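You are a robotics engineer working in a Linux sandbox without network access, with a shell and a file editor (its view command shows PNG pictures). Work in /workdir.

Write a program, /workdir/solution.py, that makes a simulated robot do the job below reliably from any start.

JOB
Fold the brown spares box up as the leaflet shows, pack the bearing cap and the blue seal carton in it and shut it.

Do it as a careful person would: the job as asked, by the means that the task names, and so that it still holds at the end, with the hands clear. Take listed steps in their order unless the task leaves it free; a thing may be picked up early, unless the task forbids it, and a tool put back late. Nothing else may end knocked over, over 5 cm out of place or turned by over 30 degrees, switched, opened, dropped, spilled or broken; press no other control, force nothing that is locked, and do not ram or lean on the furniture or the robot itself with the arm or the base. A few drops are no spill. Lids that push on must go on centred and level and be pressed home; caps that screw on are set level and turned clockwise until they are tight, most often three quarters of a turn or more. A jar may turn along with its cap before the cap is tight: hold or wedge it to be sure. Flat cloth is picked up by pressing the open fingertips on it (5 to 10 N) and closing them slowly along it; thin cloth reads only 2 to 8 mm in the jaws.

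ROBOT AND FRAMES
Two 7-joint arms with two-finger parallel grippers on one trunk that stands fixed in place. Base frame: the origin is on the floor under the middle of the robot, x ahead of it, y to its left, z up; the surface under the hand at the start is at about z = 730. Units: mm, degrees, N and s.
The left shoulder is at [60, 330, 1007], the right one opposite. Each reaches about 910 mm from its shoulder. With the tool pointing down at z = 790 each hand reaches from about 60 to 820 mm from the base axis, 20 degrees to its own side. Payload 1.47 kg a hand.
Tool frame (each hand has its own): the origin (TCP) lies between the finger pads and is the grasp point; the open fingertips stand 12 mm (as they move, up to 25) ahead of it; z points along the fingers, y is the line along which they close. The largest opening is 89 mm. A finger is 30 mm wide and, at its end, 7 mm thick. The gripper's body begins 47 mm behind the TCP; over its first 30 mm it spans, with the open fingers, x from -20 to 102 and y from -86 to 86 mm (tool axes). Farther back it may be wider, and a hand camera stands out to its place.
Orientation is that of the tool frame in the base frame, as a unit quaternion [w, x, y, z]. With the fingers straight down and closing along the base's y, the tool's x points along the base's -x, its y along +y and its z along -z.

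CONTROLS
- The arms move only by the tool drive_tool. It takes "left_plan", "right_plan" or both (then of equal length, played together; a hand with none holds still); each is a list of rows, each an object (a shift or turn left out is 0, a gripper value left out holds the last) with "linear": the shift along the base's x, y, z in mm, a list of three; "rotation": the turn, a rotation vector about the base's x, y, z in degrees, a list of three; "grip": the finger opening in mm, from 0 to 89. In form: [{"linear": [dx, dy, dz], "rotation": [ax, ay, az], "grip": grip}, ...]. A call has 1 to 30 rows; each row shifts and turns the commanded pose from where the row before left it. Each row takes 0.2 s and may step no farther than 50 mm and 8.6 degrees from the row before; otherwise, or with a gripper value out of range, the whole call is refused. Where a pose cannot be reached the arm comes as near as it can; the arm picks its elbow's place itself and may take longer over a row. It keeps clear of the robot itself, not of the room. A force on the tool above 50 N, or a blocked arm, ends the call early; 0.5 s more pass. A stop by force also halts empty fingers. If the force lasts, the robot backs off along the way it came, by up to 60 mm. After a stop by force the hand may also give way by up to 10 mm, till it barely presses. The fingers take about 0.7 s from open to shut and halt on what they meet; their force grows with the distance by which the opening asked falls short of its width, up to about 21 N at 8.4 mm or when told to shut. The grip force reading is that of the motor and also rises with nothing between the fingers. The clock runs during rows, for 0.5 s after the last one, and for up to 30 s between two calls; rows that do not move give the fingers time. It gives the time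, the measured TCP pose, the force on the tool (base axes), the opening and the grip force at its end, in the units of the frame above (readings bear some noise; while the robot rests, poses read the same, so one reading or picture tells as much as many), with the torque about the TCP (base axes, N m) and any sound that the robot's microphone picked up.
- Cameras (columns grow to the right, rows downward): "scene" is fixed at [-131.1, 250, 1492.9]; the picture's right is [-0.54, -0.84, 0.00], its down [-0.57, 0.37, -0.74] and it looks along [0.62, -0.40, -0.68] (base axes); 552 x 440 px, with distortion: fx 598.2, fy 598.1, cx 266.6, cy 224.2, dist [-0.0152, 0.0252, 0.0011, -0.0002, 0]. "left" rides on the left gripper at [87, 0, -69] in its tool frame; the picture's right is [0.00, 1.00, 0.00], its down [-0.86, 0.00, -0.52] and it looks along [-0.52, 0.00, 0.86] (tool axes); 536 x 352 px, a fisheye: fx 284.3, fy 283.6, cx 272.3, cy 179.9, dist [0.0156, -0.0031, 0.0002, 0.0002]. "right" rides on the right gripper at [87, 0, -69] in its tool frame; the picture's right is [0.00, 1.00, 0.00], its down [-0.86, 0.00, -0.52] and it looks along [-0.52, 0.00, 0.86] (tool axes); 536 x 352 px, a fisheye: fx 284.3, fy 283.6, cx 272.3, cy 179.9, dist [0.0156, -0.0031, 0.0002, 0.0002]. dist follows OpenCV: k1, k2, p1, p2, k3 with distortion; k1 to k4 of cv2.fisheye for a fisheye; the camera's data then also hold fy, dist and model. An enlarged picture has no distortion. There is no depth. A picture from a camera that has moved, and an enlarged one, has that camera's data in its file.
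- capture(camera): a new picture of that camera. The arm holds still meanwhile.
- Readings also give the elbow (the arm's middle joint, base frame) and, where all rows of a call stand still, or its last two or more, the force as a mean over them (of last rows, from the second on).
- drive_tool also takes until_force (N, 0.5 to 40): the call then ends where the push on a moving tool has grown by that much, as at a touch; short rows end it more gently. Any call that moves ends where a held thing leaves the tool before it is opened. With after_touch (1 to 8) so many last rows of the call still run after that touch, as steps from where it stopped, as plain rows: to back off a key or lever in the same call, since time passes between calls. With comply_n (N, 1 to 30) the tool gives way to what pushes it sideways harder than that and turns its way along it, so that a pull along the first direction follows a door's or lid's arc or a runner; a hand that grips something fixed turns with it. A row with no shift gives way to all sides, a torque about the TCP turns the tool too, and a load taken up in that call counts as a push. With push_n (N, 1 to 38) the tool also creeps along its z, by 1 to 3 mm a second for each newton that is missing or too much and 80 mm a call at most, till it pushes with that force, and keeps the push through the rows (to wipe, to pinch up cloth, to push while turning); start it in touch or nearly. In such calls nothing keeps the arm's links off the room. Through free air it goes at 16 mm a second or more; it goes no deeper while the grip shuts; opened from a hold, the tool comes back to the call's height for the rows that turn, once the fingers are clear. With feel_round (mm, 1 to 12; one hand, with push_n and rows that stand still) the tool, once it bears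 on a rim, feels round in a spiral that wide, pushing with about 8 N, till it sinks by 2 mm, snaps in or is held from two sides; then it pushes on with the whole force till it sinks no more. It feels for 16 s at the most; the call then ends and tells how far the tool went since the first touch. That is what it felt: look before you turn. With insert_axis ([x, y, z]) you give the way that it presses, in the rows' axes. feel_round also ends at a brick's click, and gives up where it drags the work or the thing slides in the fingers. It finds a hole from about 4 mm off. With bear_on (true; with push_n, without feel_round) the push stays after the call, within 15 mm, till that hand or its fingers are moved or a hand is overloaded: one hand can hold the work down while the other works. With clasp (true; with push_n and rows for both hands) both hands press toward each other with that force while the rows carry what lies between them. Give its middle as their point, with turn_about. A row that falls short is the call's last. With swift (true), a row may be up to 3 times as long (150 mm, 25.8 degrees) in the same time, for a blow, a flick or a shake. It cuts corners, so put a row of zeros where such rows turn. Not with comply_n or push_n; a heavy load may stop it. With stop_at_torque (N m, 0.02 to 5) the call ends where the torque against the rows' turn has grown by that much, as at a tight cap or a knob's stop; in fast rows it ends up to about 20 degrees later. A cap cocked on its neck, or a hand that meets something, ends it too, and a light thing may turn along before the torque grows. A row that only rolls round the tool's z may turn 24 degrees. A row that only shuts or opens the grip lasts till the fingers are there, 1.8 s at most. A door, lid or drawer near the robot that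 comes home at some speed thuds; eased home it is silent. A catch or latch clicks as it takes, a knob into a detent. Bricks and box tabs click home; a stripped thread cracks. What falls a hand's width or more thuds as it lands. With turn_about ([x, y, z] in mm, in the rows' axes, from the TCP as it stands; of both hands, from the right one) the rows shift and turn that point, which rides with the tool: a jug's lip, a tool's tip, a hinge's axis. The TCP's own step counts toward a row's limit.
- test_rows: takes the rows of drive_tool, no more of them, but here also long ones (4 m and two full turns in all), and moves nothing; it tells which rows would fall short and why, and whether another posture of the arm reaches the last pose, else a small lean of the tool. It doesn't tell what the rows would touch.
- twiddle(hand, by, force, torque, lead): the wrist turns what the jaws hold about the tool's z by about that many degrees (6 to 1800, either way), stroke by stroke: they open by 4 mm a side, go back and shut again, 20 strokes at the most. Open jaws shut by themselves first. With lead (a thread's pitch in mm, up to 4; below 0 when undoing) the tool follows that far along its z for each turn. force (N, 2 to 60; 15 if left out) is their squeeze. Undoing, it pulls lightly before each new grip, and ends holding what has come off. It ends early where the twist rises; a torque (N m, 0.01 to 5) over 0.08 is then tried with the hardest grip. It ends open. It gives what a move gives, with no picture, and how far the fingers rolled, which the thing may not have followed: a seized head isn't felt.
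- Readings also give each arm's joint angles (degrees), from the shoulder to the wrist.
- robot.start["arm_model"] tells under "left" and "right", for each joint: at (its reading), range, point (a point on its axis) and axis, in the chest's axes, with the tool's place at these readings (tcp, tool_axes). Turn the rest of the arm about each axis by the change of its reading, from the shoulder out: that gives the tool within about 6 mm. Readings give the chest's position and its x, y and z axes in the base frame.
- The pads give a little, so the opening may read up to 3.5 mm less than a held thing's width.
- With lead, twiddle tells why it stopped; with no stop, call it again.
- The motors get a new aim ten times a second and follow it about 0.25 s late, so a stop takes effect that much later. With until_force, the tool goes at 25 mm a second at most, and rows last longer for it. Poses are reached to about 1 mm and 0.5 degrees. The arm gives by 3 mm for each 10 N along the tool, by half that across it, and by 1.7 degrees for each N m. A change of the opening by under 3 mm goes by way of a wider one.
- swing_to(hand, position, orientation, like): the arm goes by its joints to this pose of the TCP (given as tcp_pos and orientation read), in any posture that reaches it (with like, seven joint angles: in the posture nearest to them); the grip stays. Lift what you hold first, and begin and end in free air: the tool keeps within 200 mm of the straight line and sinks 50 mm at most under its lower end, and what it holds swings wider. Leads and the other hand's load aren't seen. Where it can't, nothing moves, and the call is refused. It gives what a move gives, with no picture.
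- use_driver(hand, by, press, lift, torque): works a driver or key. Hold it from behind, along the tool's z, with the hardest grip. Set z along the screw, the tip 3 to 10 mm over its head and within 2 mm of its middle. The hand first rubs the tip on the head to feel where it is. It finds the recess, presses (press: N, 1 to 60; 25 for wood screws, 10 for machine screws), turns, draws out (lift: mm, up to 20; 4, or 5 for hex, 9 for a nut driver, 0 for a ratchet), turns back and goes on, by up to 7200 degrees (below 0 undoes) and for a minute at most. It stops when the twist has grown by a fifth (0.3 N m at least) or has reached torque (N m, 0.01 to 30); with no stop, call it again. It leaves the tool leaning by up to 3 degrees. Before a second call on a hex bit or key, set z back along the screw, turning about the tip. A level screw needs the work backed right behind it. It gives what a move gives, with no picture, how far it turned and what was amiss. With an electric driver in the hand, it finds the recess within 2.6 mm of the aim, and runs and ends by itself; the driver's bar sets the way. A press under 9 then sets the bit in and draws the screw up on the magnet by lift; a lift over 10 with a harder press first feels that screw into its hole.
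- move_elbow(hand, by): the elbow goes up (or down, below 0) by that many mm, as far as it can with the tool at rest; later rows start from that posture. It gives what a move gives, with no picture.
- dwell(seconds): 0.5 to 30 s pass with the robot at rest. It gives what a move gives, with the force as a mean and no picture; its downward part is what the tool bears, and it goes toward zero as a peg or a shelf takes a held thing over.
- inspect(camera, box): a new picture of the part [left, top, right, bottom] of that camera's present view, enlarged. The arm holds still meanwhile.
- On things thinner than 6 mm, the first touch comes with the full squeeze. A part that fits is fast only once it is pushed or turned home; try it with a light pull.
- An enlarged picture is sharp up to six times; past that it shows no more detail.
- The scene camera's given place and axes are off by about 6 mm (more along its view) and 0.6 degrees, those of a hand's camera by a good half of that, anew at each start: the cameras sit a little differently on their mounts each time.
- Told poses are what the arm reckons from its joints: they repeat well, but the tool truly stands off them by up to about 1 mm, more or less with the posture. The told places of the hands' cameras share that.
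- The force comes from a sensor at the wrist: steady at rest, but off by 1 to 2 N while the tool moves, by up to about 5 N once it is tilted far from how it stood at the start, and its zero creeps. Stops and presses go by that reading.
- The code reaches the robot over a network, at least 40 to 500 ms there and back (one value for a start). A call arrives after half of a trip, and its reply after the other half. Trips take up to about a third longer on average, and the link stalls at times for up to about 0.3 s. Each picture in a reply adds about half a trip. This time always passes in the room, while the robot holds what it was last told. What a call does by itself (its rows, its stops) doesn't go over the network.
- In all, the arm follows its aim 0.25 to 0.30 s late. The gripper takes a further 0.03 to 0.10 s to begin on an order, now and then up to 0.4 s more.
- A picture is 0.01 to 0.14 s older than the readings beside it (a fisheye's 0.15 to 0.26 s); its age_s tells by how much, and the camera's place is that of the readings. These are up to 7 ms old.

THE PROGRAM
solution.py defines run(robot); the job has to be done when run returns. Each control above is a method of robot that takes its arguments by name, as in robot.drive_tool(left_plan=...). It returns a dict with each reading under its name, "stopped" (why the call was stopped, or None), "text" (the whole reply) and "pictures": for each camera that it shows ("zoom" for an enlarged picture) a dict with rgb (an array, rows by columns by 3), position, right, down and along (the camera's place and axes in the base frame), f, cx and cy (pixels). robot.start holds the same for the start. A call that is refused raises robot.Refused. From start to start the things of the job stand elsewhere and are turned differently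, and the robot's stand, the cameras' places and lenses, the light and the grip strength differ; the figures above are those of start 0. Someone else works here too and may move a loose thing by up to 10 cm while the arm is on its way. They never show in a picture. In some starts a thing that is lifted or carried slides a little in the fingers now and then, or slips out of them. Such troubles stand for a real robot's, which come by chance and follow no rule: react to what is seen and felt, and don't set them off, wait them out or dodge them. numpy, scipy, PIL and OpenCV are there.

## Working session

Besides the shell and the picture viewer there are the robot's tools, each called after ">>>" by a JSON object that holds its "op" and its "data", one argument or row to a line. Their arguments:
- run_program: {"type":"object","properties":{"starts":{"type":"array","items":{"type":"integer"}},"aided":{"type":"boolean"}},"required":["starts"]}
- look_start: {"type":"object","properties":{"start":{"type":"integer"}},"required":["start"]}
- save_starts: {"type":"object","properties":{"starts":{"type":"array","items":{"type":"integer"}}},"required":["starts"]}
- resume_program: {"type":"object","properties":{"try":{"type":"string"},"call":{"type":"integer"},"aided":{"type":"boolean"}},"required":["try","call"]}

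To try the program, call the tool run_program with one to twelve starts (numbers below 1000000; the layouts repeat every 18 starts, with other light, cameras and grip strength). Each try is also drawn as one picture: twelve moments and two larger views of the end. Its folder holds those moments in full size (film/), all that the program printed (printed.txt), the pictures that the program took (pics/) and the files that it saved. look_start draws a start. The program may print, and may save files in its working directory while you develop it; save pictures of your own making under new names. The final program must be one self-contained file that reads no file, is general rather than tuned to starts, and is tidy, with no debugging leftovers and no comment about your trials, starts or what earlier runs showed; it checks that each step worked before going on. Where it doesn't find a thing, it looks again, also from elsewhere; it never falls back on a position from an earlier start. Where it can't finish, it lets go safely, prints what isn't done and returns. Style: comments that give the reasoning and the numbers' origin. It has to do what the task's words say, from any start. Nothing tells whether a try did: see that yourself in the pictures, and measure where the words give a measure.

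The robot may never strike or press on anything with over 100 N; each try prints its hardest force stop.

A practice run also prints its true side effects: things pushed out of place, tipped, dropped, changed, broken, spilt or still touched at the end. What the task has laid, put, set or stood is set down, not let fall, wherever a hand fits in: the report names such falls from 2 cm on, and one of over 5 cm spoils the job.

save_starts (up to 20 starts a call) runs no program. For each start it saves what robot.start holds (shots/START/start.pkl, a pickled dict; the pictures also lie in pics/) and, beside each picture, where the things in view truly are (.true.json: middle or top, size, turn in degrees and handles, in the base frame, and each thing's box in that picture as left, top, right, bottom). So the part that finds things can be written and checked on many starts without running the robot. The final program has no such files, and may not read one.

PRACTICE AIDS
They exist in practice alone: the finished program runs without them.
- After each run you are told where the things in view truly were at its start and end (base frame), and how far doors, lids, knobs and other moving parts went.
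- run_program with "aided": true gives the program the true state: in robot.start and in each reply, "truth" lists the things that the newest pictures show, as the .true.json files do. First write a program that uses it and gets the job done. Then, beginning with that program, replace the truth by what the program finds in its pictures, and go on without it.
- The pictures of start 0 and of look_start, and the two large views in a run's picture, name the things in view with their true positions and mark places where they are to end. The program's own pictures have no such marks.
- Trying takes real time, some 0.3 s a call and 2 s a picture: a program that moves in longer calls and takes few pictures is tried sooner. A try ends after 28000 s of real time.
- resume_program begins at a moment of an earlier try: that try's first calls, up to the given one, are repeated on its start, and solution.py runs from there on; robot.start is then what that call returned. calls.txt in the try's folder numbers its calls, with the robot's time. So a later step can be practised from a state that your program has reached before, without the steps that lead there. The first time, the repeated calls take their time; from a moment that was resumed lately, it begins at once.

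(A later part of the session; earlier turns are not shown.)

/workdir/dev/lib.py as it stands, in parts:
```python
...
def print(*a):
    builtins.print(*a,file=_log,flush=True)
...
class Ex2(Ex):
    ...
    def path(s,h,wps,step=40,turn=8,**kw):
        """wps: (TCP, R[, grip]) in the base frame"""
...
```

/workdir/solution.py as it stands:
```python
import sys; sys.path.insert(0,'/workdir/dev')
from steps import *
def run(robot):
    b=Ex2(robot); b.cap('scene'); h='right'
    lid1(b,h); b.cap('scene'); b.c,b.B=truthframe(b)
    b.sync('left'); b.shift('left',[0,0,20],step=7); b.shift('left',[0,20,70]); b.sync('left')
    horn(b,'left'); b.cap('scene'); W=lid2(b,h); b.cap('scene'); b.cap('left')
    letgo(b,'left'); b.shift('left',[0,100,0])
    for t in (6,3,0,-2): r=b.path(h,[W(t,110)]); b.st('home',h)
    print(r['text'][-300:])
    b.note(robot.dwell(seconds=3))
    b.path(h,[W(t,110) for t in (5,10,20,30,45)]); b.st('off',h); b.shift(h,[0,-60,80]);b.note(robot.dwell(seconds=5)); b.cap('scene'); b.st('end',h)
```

View /workdir/tmp/sc0.png

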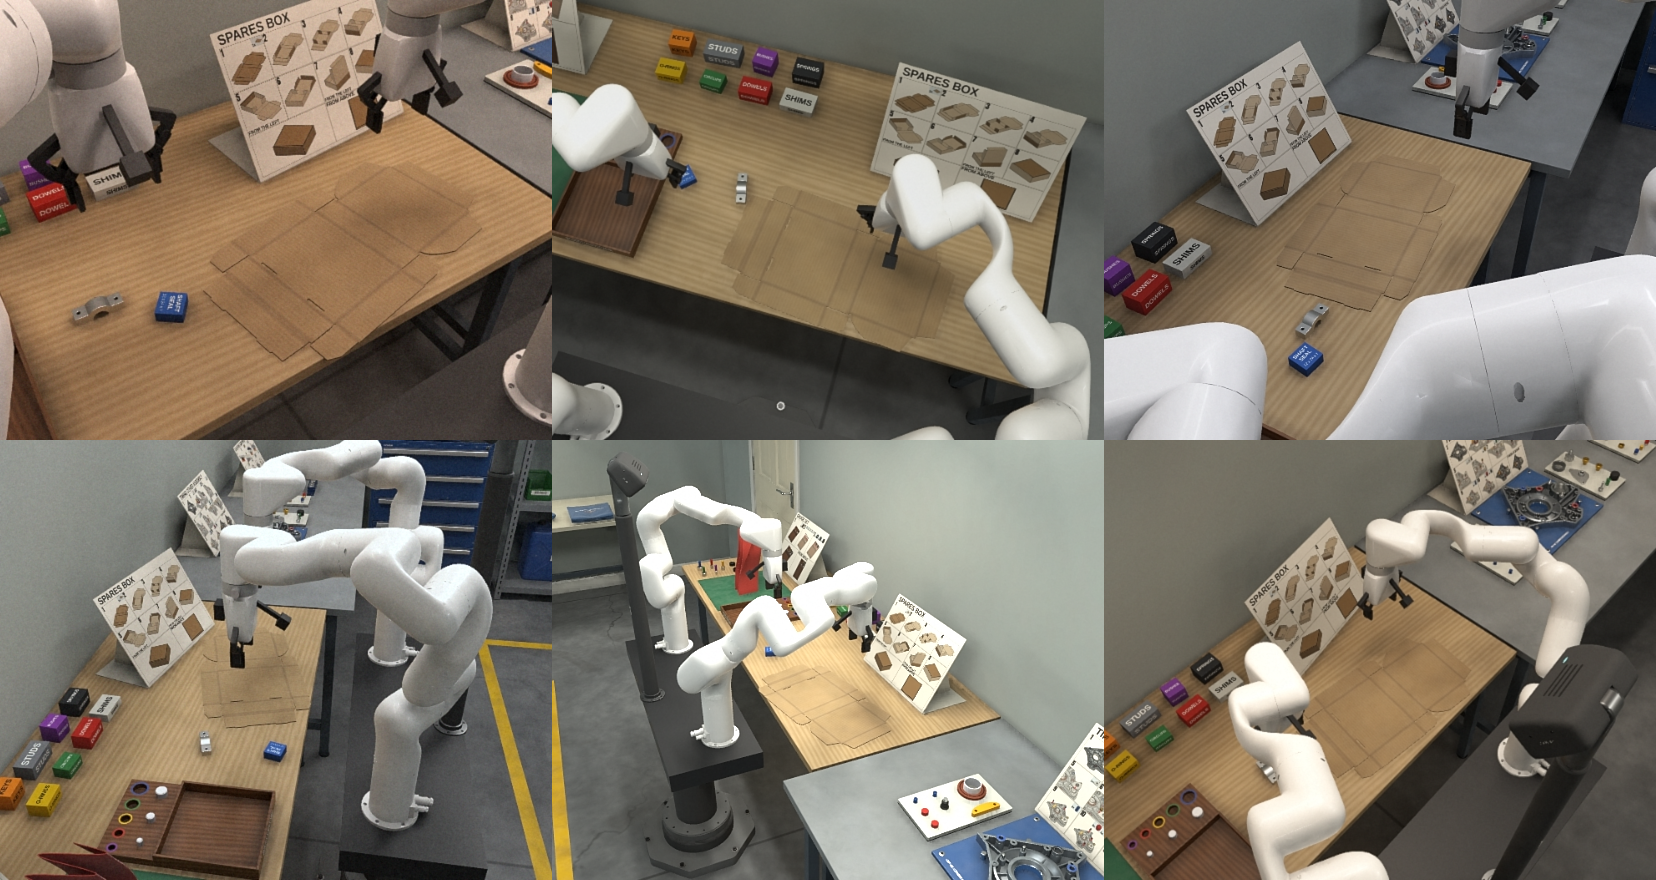

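View /workdir/tmp/sc1.png

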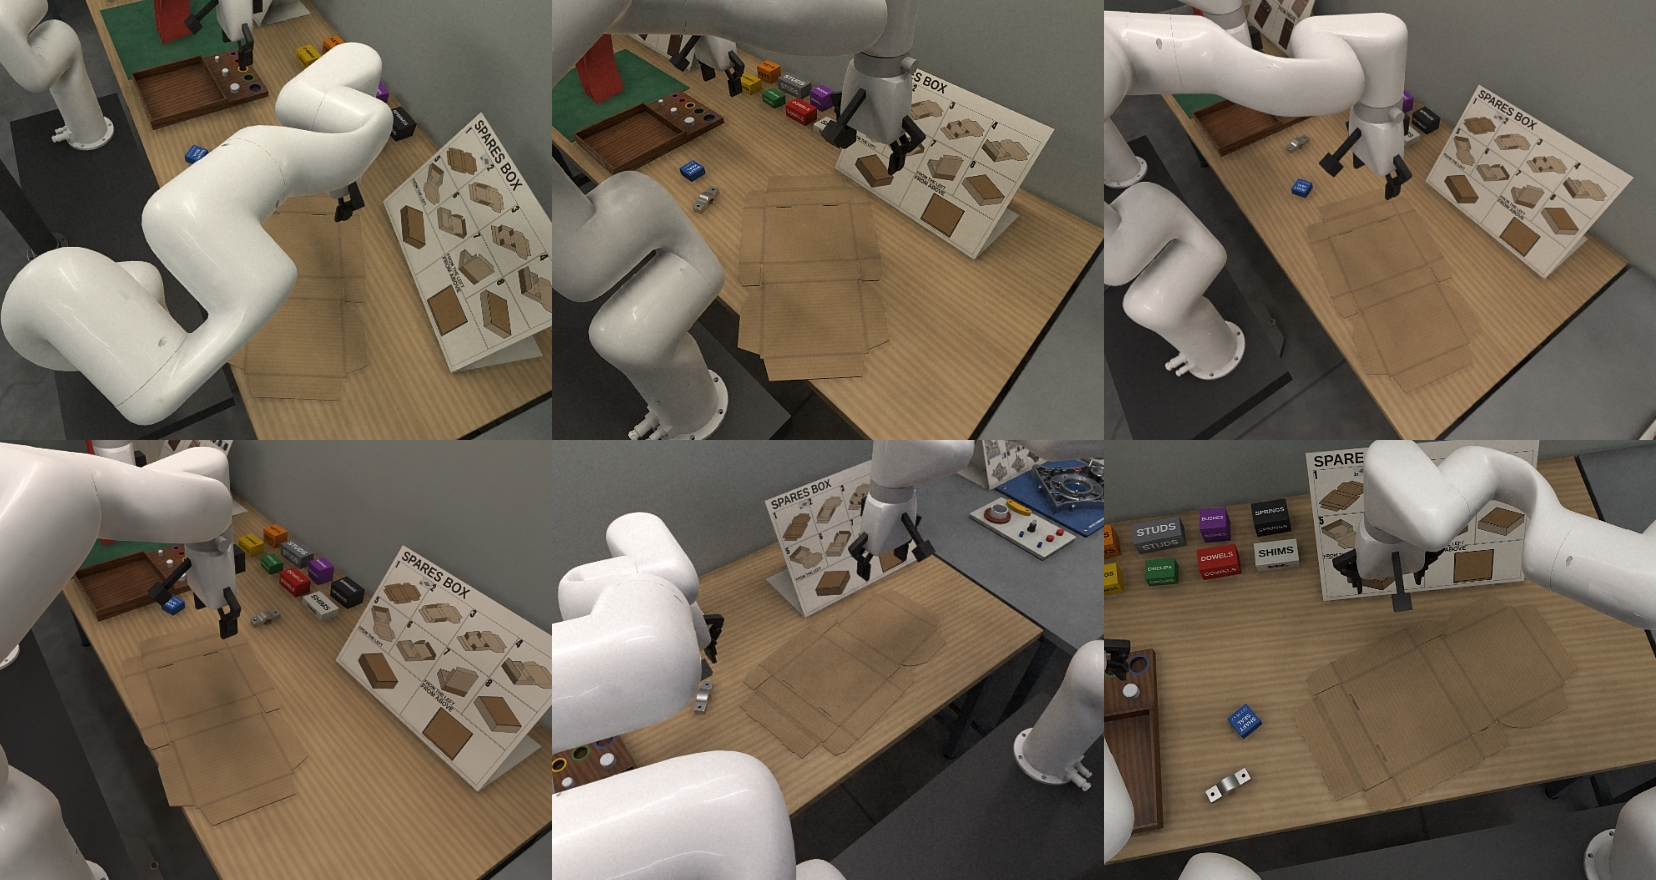

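View /workdir/tmp/sc2.png

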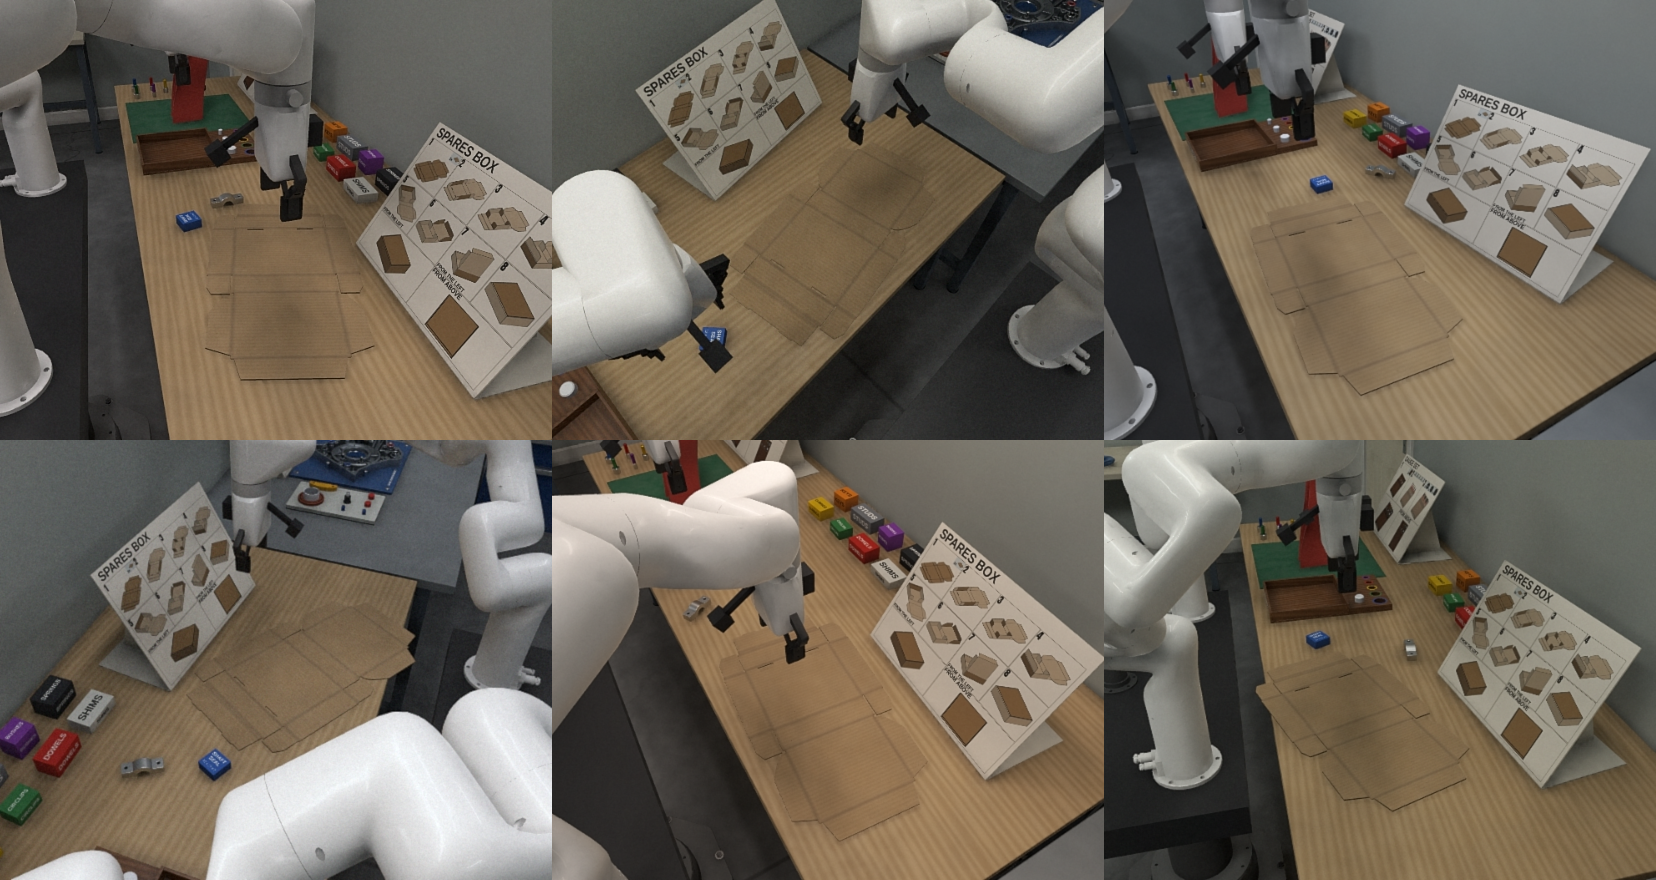

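```bash
cd /workdir && cat > dev/lay.py <<'EOF'
import json,glob,sys; sys.path.insert(0,'/workdir/dev')
from lib import *
def things(s):
    T={}
    for f in glob.glob(f'/workdir/shots/{s}/pics/*.true.json'):
        for t in json.load(open(f))['things']: T[t['name']]=t
    return T
if __name__=='__main__':
  for s in range(18):
    T=things(s); print(s,[(n[:14],t['centre'][:2],t.get('yaw')) for n,t in T.items() if 'spares box ' not in n and 'centre' in t])
EOF
python3 dev/lay.py | cut -c1-420; cat dev/ortho.py | head -40
```

```text
0 [('brown spares b', [436.0, -212.0], -169.0), ('bearing cap', [547.0, 160.0], 86.0), ('blue seal cart', [483.0, 58.0], 143.0)]
1 [('brown spares b', [540.0, -25.0], 174.0), ('bearing cap', [662.0, 188.0], 14.0), ('blue seal cart', [652.0, 337.0], -46.0), ('gauge caddy', [590.0, 495.0], -90.0)]
2 [('brown spares b', [635.0, -262.0], -174.0), ('bearing cap', [608.0, -2.0], 86.0), ('blue seal cart', [569.0, 83.0], -101.0), ('gauge caddy', [590.0, 345.0], -90.0)]
3 [('brown spares b', [455.0, -123.0], -163.0), ('bearing cap', [527.0, 169.0], 110.0), ('blue seal cart', [343.0, 176.0], -13.0)]
4 [('brown spares b', [442.0, -197.0], -167.0), ('bearing cap', [553.0, 180.0], -140.0), ('blue seal cart', [403.0, 141.0], -109.0), ('leaflet', [834.0, -260.0], -88.0)]
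5 [('brown spares b', [462.0, -151.0], 173.0), ('bearing cap', [540.0, 170.0], -7.0), ('blue seal cart', [665.0, 44.0], -91.0), ('leaflet', [838.0, -283.0], -79.0)]
6 [('brown spares b', [417.0, -201.0], 154.0), ('bearing cap', [450.0, 87.0], 171.0), ('blue seal cart', [295.0, 138.0], -139.0), ('leaflet', [706.0, -405.0], -104.0)]
7 [('brown spares b', [475.0, -197.0], 136.0), ('bearing cap', [375.0, 50.0], -161.0), ('blue seal cart', [414.0, 161.0], -178.0), ('red stock cart', [788.0, 140.0], -89.0), ('leaflet', [764.0, -306.0], -93.0)]
8 [('brown spares b', [497.0, -330.0], 166.0), ('bearing cap', [537.0, 137.0], -169.0), ('blue seal cart', [450.0, -36.0], 121.0)]
9 [('brown spares b', [441.0, -4.0], 171.0), ('bearing cap', [689.0, 107.0], -1.0), ('blue seal cart', [508.0, 283.0], 109.0)]
10 [('brown spares b', [487.0, -113.0], -170.0), ('bearing cap', [611.0, 147.0], 136.0), ('blue seal cart', [368.0, 161.0], 124.0)]
11 [('brown spares b', [407.0, -27.0], -163.0), ('bearing cap', [320.0, 314.0], -68.0), ('blue seal cart', [435.0, 273.0], 122.0), ('leaflet', [748.0, -125.0], -94.0), ('gauge caddy', [440.0, 545.0], -90.0)]
12 [('brown spares b', [567.0, -110.0], 164.0), ('bearing cap', [501.0, 120.0], 4.0), ('blue seal cart', [395.0, 47.0], 103.0), ('leaflet', [818.0, -347.0], -92.0)]
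13 [('brown spares b', [508.0, -164.0], -171.0), ('bearing cap', [677.0, 141.0], -42.0), ('blue seal cart', [515.0, 129.0], 132.0)]
14 [('brown spares b', [493.0, -146.0], 175.0), ('bearing cap', [739.0, 85.0], 129.0), ('blue seal cart', [572.0, 98.0], -179.0), ('gauge caddy', [490.0, 445.0], -90.0)]
15 [('brown spares b', [495.0, -163.0], 148.0), ('bearing cap', [672.0, 158.0], 31.0), ('blue seal cart', [544.0, 105.0], 155.0), ('leaflet', [789.0, -263.0], -95.0), ('gauge caddy', [490.0, 445.0], -90.0)]
16 [('brown spares b', [520.0, -34.0], 175.0), ('bearing cap', [403.0, 305.0], -150.0), ('blue seal cart', [596.0, 217.0], 127.0)]
17 [('brown spares b', [382.0, -170.0], -163.0), ('bearing cap', [592.0, -7.0], 80.0), ('blue seal cart', [376.0, 94.0], 24.0), ('gauge caddy', [440.0, 345.0], -90.0)]
import sys,glob,cv2
sys.path.insert(0,'/workdir/dev')
from lib import *
from PIL import Image
fs=sorted(glob.glob('runs/003_start14/pics/*zoom.png'))
c=np.array([493,-146.3,730.]);B=Rz(-5.0)
S=2.8
ys=np.arange(215,-365,-1/S); xs=np.arange(175,-175,-1/S)
X,Y=np.meshgrid(xs,ys,indexing='ij')
P=c+np.stack([X,Y,np.full_like(X,3)],-1)@B.T
acc=np.zeros(X.shape+(3,));W=np.zeros(X.shape)
for f in fs[:8]:
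    p=loadpic(f); uv=project(p,P).astype(np.float32)
    im=cv2.remap(p['rgb'],uv[...,0],uv[...,1],cv2.INTER_CUBIC)
    h,w=p['rgb'].shape[:2]
    wt=np.clip(np.minimum(np.minimum(uv[...,0],w-1-uv[...,0]),np.minimum(uv[...,1],h-1-uv[...,1])),0,None)**6
    acc+=im*wt[...,None];W+=wt
im=(acc/np.maximum(W,1e-9)[...,None])
im=np.clip((im-60)*1.8,0,255).astype(np.uint8)
for x in range(-150,151,50):
    i=int((175-x)*S); cv2.line(im,(0,i),(15,i),(255,0,0)); cv2.putText(im,str(x),(16,i),0,.4,(255,0,0))
for y in range(-350,201,50):
    j=int((215-y)*S); cv2.line(im,(j,0),(j,15),(255,0,0)); cv2.putText(im,str(y),(j,26),0,.4,(255,0,0))
Image.fromarray(im).save('tmp/a.png')
fs=sorted(glob.glob('runs/003_start14/pics/*.png'))[-8:]
Wd=Image.new('RGB',(536*4,352*2))
for i,f in enumerate(fs): Wd.paste(Image.open(f),(536*(i//2),352*(i%2)))
Wd.save('tmp/b.png')
```

```bash
cd /workdir; ls; wc -l dev/*.py solution.py
```

```text
dev
pics
runs
shots
solution.py
start0
tmp
   18 dev/geo0.py
   24 dev/grip.py
   10 dev/lay.py
  229 dev/lib.py
   28 dev/ortho.py
  157 dev/steps.py
  157 dev/steps_v1.py
   12 solution.py
  635 total
```

```bash
cd /workdir; cat dev/lib.py
```

```text
import numpy as np, time, pickle
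from scipy.spatial.transform import Rotation as Rot
np.set_printoptions(precision=1,suppress=True,linewidth=200)
def unit(v):
    v=np.asarray(v,float); return v/np.linalg.norm(v)
def q2R(q): return Rot.from_quat([q[1],q[2],q[3],q[0]]).as_matrix()
def R2q(R):
    x,y,z,w=Rot.from_matrix(R).as_quat(); return [w,x,y,z]
def rot(axis,deg): return Rot.from_rotvec(unit(axis)*np.radians(deg)).as_matrix()
def Rx(d): return rot([1,0,0],d)
def Ry(d): return rot([0,1,0],d)
def Rz(d): return rot([0,0,1],d)
DOWN=np.diag([-1.,1,-1])
def rv(R): return np.degrees(Rot.from_matrix(R).as_rotvec())
class Bot:
    def __init__(s,robot):
        s.r=robot; s.last=robot.start; s.truth={}
        s.note(robot.start)
    def note(s,r):
        if 'left_tcp_pos' in r: s.last=r
        for t in r.get('truth') or []: s.truth[t['name'].replace('brown spares box ','')]=t
        return r
    def pose(s,h): return np.array(s.last[h+'_tcp_pos'],float), q2R(s.last[h+'_orientation'])
    def force(s,h): return np.array(s.last[h+'_force'],float)
    def rows(s,h,wps,step=40,turn=8):
        p,R=s.pose(h); out=[]
        for w in wps:
            p1,R1=np.asarray(w[0],float),w[1]
            g=w[2] if len(w)>2 else None
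            d=p1-p; a=rv(R1@R.T)
            n=max(1,int(np.ceil(max(np.linalg.norm(d)/step,np.linalg.norm(a)/turn))))
            for i in range(n):
                row={'linear':(d/n).tolist(),'rotation':(a/n).tolist()}
                if g is not None: row['grip']=float(g)
                out.append(row)
            p,R=p1,R1
        return out
    def go(s,left=None,right=None,step=40,turn=8,**kw):
        pl={}
        if left is not None: pl['left_plan']=s.rows('left',left,step,turn)
        if right is not None: pl['right_plan']=s.rows('right',right,step,turn)
        n=max(len(v) for v in pl.values())
        for v in pl.values(): v+= [{'linear':[0,0,0]}]*(n-len(v))
        for i in range(0,n,30):
            r=s.note(s.r.drive_tool(**{k:v[i:i+30] for k,v in pl.items()},**kw))
            if r['stopped']: print('  STOPPED',r['stopped']); break
        return r
    def cap(s,c): return s.note(s.r.capture(camera=c))['pictures'][c]
    def zoom(s,c,box): return s.note(s.r.inspect(camera=c,box=[int(b) for b in box]))['pictures']['zoom']
    def boxframe(s):
        d=s.truth; t=d['brown spares box']; a=t['yaw']+180
        return np.array([t['centre'][0],t['centre'][1],730.]),Rz(a)
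    def angles(s):
        return {n:t['now'] for n,t in s.truth.items() if 'now' in t}
def project(pic,P):
    P=np.asarray(P,float); d=P-np.asarray(pic['position'])
    x=d@np.asarray(pic['right']); y=d@np.asarray(pic['down']); z=d@np.asarray(pic['along'])
    fx=pic['f']; fy=pic.get('fy',fx); m=pic.get('model')
    if m=='fisheye':
        r=np.hypot(x,y); th=np.arctan2(r,z); k=pic['dist']; t2=th*th
        s=th*(1+t2*(k[0]+t2*(k[1]+t2*(k[2]+t2*k[3]))))/np.maximum(r,1e-9); a,b=x*s,y*s
    else:
        z=np.maximum(z,1e-3); a,b=x/z,y/z
        if m=='radial':
            k1,k2,p1,p2,k3=pic['dist']; r2=a*a+b*b; s=1+r2*(k1+r2*(k2+r2*k3))
            a,b=a*s+2*p1*a*b+p2*(r2+2*a*a), b*s+p1*(r2+2*b*b)+2*p2*a*b
    return np.stack([fx*a+pic['cx'],fy*b+pic['cy']],-1)
def loadpic(path):
    import json
    from PIL import Image
    p=json.load(open(path[:-4]+'.json')); p={k:(np.array(v) if isinstance(v,list) else v) for k,v in p.items()}
    p['rgb']=np.array(Image.open(path).convert('RGB')); return p
SHORT={'left side':'Ls','right side':'Rs','left front ear':'LF','right front ear':'RF','left back ear':'LB','right back ear':'RB','front wall':'fw','wall top':'wt','inner wall':'iw','back wall':'bw','lid':'lid','left lid wing':'Lw','right lid wing':'Rw','lid flap':'fl'}
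def report(b,tag,c=None,B=None,hands=('left','right')):
    if c is None: c,B=np.zeros(3),np.eye(3)
    a=b.angles(); t=b.truth.get('brown spares box',{})
    s=f"{b.last['clock']:6.1f} {tag:10s}"
    for h in hands:
        p,R=b.pose(h); s+=f" {h[0]}tip{(p+25*R[:,2]-c)@B} F{b.force(h)@B}"
    s+=' | '+' '.join(f'{v}={a[k]:.0f}' for k,v in SHORT.items() if k in a and abs(a[k])>.6)
    if t: s+=f" | {t['centre']} {t['yaw']} {t['tilt']}"
    print(s)
def rodr(a,t):
    K=np.array([[0,-a[2],a[1]],[a[2],0,-a[0]],[-a[1],a[0],0]]); return np.eye(3)+np.sin(t)*K+(1-np.cos(t))*K@K
class Kin:
    def __init__(s,start,h):
        if 'arm_model' not in start: start=pickle.load(open('/workdir/shots/9/start.pkl','rb'))
        m=start['arm_model'][h]; s.h=h; o=np.array(start['chest position']); C=np.array(start['chest axes']).T
        s.q0=np.array(m['at']); s.lim=np.array(m['range']); s.P=np.array(m['point'])@C.T+o
        s.A=np.array([unit(a) for a in np.array(m['axis'])@C.T]); s.p=C@np.array(m['tcp'])+o; s.R=C@np.array(m['tool_axes']).T
    def fk(s,q):
        R=np.eye(3); t=np.zeros(3); P=[];A=[]
        for i in range(7):
            P.append(R@s.P[i]+t); A.append(R@s.A[i])
            Q=rodr(s.A[i],np.radians(q[i]-s.q0[i])); t=t+R@(s.P[i]-Q@s.P[i]); R=R@Q
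        return R@s.p+t,R@s.R,np.array(P),np.array(A)
    def ik(s,p,R,q=None,q3=0):
        if q is None:
            d=p-250*R[:,2]-s.P[0]; az=np.degrees(np.arctan2(d[1],d[0])); taz=np.degrees(np.arctan2(R[1,0],R[0,0]))
            sg=1 if s.h=='left' else -1
            q=np.array([-sg*az,15,0,100,0,60,sg*((taz-az+180)%360-180)])
        q=np.array(q,float)
        for i in range(60):
            pp,RR,P,A=s.fk(q); e=np.r_[(p-pp)/300,Rot.from_matrix(R@RR.T).as_rotvec()]
            J=np.vstack([np.cross(A,pp-P).T/300,A.T]); Ji=J.T@np.linalg.inv(J@J.T+1e-3*np.eye(6))
            n=np.zeros(7); n[2]=np.radians(q3-q[2])*.3
            dq=Ji@e+(np.eye(7)-np.linalg.pinv(J)@J)@n; dq*=min(1,.3/max(abs(dq).max(),1e-9))
            q=np.clip(q+np.degrees(dq),s.lim[:,0]+1,s.lim[:,1]-1)
            if abs(dq).max()<2e-4: break
        return q,np.linalg.norm(e)*300
def tool(az,lean=0,toward=0):
    """camera side at azimuth az; the hand's top leans by lean degrees toward azimuth toward"""
    return rot([-np.sin(np.radians(toward)),np.cos(np.radians(toward)),0],lean)@Rz(az-180)@DOWN
def tipz(g): return np.interp(g,[0,15,30,45,60,75,89],[25,25.4,25,23.7,21.3,17.5,12])
import builtins
_log=open('log.txt','a') if __import__('os').path.exists('.link') else None
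def print(*a):
    builtins.print(*a,file=_log,flush=True)
class Ex(Bot):
    """experiments in the box's frame; places are those of the fingertips' middle"""
    def __init__(s,robot,frame=None):
        super().__init__(robot); s.K={h:Kin(robot.start,h) for h in('left','right')}
        s.f={'left':0,'right':0}
        s.c,s.B=frame if frame is not None else s.boxframe()
    def T(s,p,R,g=0,f=0,x=0): return (s.c+s.B@np.array(p,float)-s.B@R@[x,f*g/2,tipz(g)],s.B@R,g)
    def note(s,r):
        for k in r:
            if 'reach' in k or 'short' in k: print('   !!',k,r[k])
        return super().note(r)
    def swing(s,h,p,R,*a):
        P,RR,_=s.T(p,R,*a); q,e=s.K[h].ik(P,RR)
        s.note(s.r.swing_to(hand=h,position=P.tolist(),orientation=R2q(RR),like=q.tolist()))
        print('swing',h,q,round(e,1),s.last[h+'_joint angles'],s.last['stopped'])
    def D(s,h,lin,n=1,g=None,**kw):
        row={'linear':(s.B@np.array(lin,float)).tolist()}
        if g is not None: row['grip']=g
        r=s.note(s.r.drive_tool(**{h+'_plan':[row]*n},**kw))
        if r['stopped']: print('   stopped:',r['stopped'][:75]) if 'as was asked' not in r['stopped'] else None
        return r
    def M(s,h,*wps,**kw): return s.go(**{h:[s.T(*w) for w in wps]},**kw)
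    def tip(s,h):
        p,R=s.pose(h); g=s.last[h+'_gripper_width']; return (p+R@[0,s.f[h]*g/2,tipz(g)]-s.c)@s.B
    def rep(s,tag,hands=('left','right')):
        a=s.angles(); t=s.truth.get('brown spares box',{}); o=f"{s.last['clock']:6.1f} {tag:8s}"
        for h in hands: o+=f" {h[0]}{s.tip(h)} F{s.force(h)@s.B}"
        o+=' | '+' '.join(f'{v}={a[k]:.0f}' for k,v in SHORT.items() if k in a and abs(a[k])>.6)
        if t: o+=f" | {(np.array(t['centre'])-s.c)@s.B} {t['yaw']:.0f} {t['tilt']}"
        print(o)
class Ex2(Ex):
    """keeps the commanded pose, so that rows are exact steps between planned poses"""
    def __init__(s,*a):
        super().__init__(*a); s.cmd={h:s.pose(h) for h in ('left','right')}
    def sync(s,h): s.cmd[h]=s.pose(h)
    def P(s,p,R,loc): return s.c+s.B@np.array(p,float)-s.B@R@np.array(loc,float),s.B@R
    def at(s,h,loc):
        p,R=s.pose(h); return (p+R@np.array(loc,float)-s.c)@s.B
    def path(s,h,wps,step=40,turn=8,**kw):
        """wps: (TCP, R[, grip]) in the base frame"""
        p,R=s.cmd[h]; rows=[]; cm=[]
        for w in wps:
            d=w[0]-p; a=rv(w[1]@R.T); n=max(1,int(np.ceil(max(np.linalg.norm(d)/step,np.linalg.norm(a)/turn))))
            for i in range(n):
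                row={'linear':(d/n).tolist(),'rotation':(a/n).tolist()}
                if len(w)>2 and w[2] is not None: row['grip']=float(w[2])
                rows.append(row)
            p,R=w[0],w[1]
        for i in range(0,len(rows),30):
            r=s.note(s.r.drive_tool(**{h+'_plan':rows[i:i+30]},**kw))
            if r['stopped']:
                if 'as was asked' not in r['stopped']: print('  STOP',r['stopped'][:100])
                s.sync(h); return r
        s.cmd[h]=(p,R); return r
    def shift(s,h,d,g=None,**kw):
        p,R=s.cmd[h]; return s.path(h,[(p+s.B@np.array(d,float),R,g)],**kw)
    def swingto(s,h,P,R):
        q,e=s.K[h].ik(P,R); s.note(s.r.swing_to(hand=h,position=P.tolist(),orientation=R2q(R),like=q.tolist())); s.sync(h)
        print('swing',h,q,round(e,1),s.last['stopped'])
    def w(s,h): return s.last[h+'_gripper_width']
    def st(s,tag,h,loc=None):
        a=s.angles(); t=s.truth.get('brown spares box',{}); g=s.w(h)
        o=f"{s.last['clock']:6.1f} {tag:7s} {h[0]}{s.at(h,loc(g) if loc else [0,0,tipz(g)])} F{s.force(h)@s.B} T{np.array(s.last[h+'_ft_torque'])@s.B*100} g{g} {s.last[h+'_grasp_force']}"
        o+=' | '+' '.join(f'{v}={a[k]:.0f}' for k,v in SHORT.items() if k in a and abs(a[k])>.6)
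        if t: o+=f" | {((np.array(t['centre'])-s.c)@s.B)[:2]} {t['yaw']:.0f} {t['tilt']}"
        print(o)
HINGE={'right side':((-101.5,0),180,51.5),'left side':((101.5,0),0,51.5),'right lid wing':((-97,-232),180,44.5),'left lid wing':((97,-232),0,44.5),'lid flap':((0,-300.6),-90,44.5),'inner wall':((0,144.4),90,50.4)}
def truthframe(b):
    """box frame from the truth, refined with all flat pivots in view"""
    t={x['name'].replace('brown spares box ',''):x for x in b.last.get('truth') or []} or b.truth
    ref={'right side':(-101.5,0),'left side':(101.5,0),'front wall':(0,86.6),'back wall':(0,-86.6)}
    if abs(t.get('back wall',{'now':9})['now'])<2:
        ref['lid']=(0,-137.5)
        if abs(t.get('lid',{'now':9})['now'])<2: ref.update({'lid flap':(0,-300.6),'left lid wing':(97,-219.2),'right lid wing':(-97,-219.2)})
    A=[(0,0)]+[ref[n] for n in ref if n in t]; Q=[t['brown spares box']['centre'][:2]]+[t[n]['pivot'][:2] for n in ref if n in t]
    A=np.array(A,float);Q=np.array(Q,float); a=A-A.mean(0); q=Q-Q.mean(0)
    ang=np.degrees(np.arctan2((a[:,0]*q[:,1]-a[:,1]*q[:,0]).sum(),(a*q).sum())); B=Rz(ang)
    return np.r_[Q.mean(0)-B[:2,:2]@A.mean(0),730.],B
def hingeframe(b,name):
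    """frame on the hinge: -x points out toward the panel's edge"""
    c,B=truthframe(b); (x,y),az,L=HINGE[name]
    b.c=c+B@[x,y,0]; b.B=B@Rz(az-180); return L
def press(b,h,N,bias,loc=None):
    b.path(h,[b.cmd[h]]*4,push_n=N,insert_axis=[0,0,-1])
def hold(b,h,p,N,R,bias=(0,0)):
    """press with shut fingers on box-frame point p"""
    loc=[-15*np.sign(R[2,0]) if abs(R[2,0])>.05 else 0,0,24.5]
    b.swingto(h,*b.P([p[0],p[1],120],R,loc))
    b.path(h,[(*b.P([p[0],p[1],10],R,loc),0)],step=25); F0=b.force(h)
    b.shift(h,[0,0,-14],step=2,until_force=3)
    for i in range(6):
        F=(b.force(h)-F0)@b.B-[bias[0],bias[1],0]
        if abs(F[2]-N)<2 and np.hypot(*F[:2])<2: break
        b.shift(h,[F[0]/2,F[1]/2,-(N-F[2])/3.2],step=3); b.st('hold',h,lambda g:loc)
def hold(b,h,p,N,R,bias=(0,0)):
    loc=[-15*np.sign(R[2,0]) if abs(R[2,0])>.05 else 0,0,24.5]
    b.swingto(h,*b.P([p[0],p[1],120],R,loc))
    b.path(h,[(*b.P([p[0],p[1],10],R,loc),0)],step=25); F0=b.force(h)
    b.shift(h,[0,0,-14],step=2,until_force=3); d=np.zeros(3)
    for i in range(4):
        b.note(b.r.drive_tool(**{h+'_plan':[{'linear':(b.B@d).tolist()}]+[{'linear':[0,0,0]}]*5},push_n=N,insert_axis=[0,0,-1],bear_on=True))
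        F=(b.force(h)-F0)@b.B-[bias[0],bias[1],0]; b.st('hold',h,lambda g:loc)
        if abs(F[2]-N)<3 and np.hypot(*F[:2])<2: break
        d=np.array([F[0]/1.5,F[1]/1.5,0])
def _st(s,tag,h,loc=None):
    a=s.angles(); t=s.truth.get('brown spares box',{}); g=s.w(h); k='left' if h=='right' else 'right'
    o=f"{s.last['clock']:5.0f} {tag:6s} {h[0]}{s.at(h,loc(g) if loc else [0,0,tipz(g)])} F{s.force(h)@s.B} g{g} o{np.round(s.force(k)@s.B).astype(int)}"
    o+='|'+' '.join(f'{v}={a[k]:.0f}' for k,v in SHORT.items() if k in a and abs(a[k])>.6)
    if t: o+=f"|{np.round(((np.array(t['centre'])-s.c)@s.B)[:2]).astype(int)} {t['yaw']:.0f}"
    print(' '.join(o.split()))
Ex2.st=_st
```

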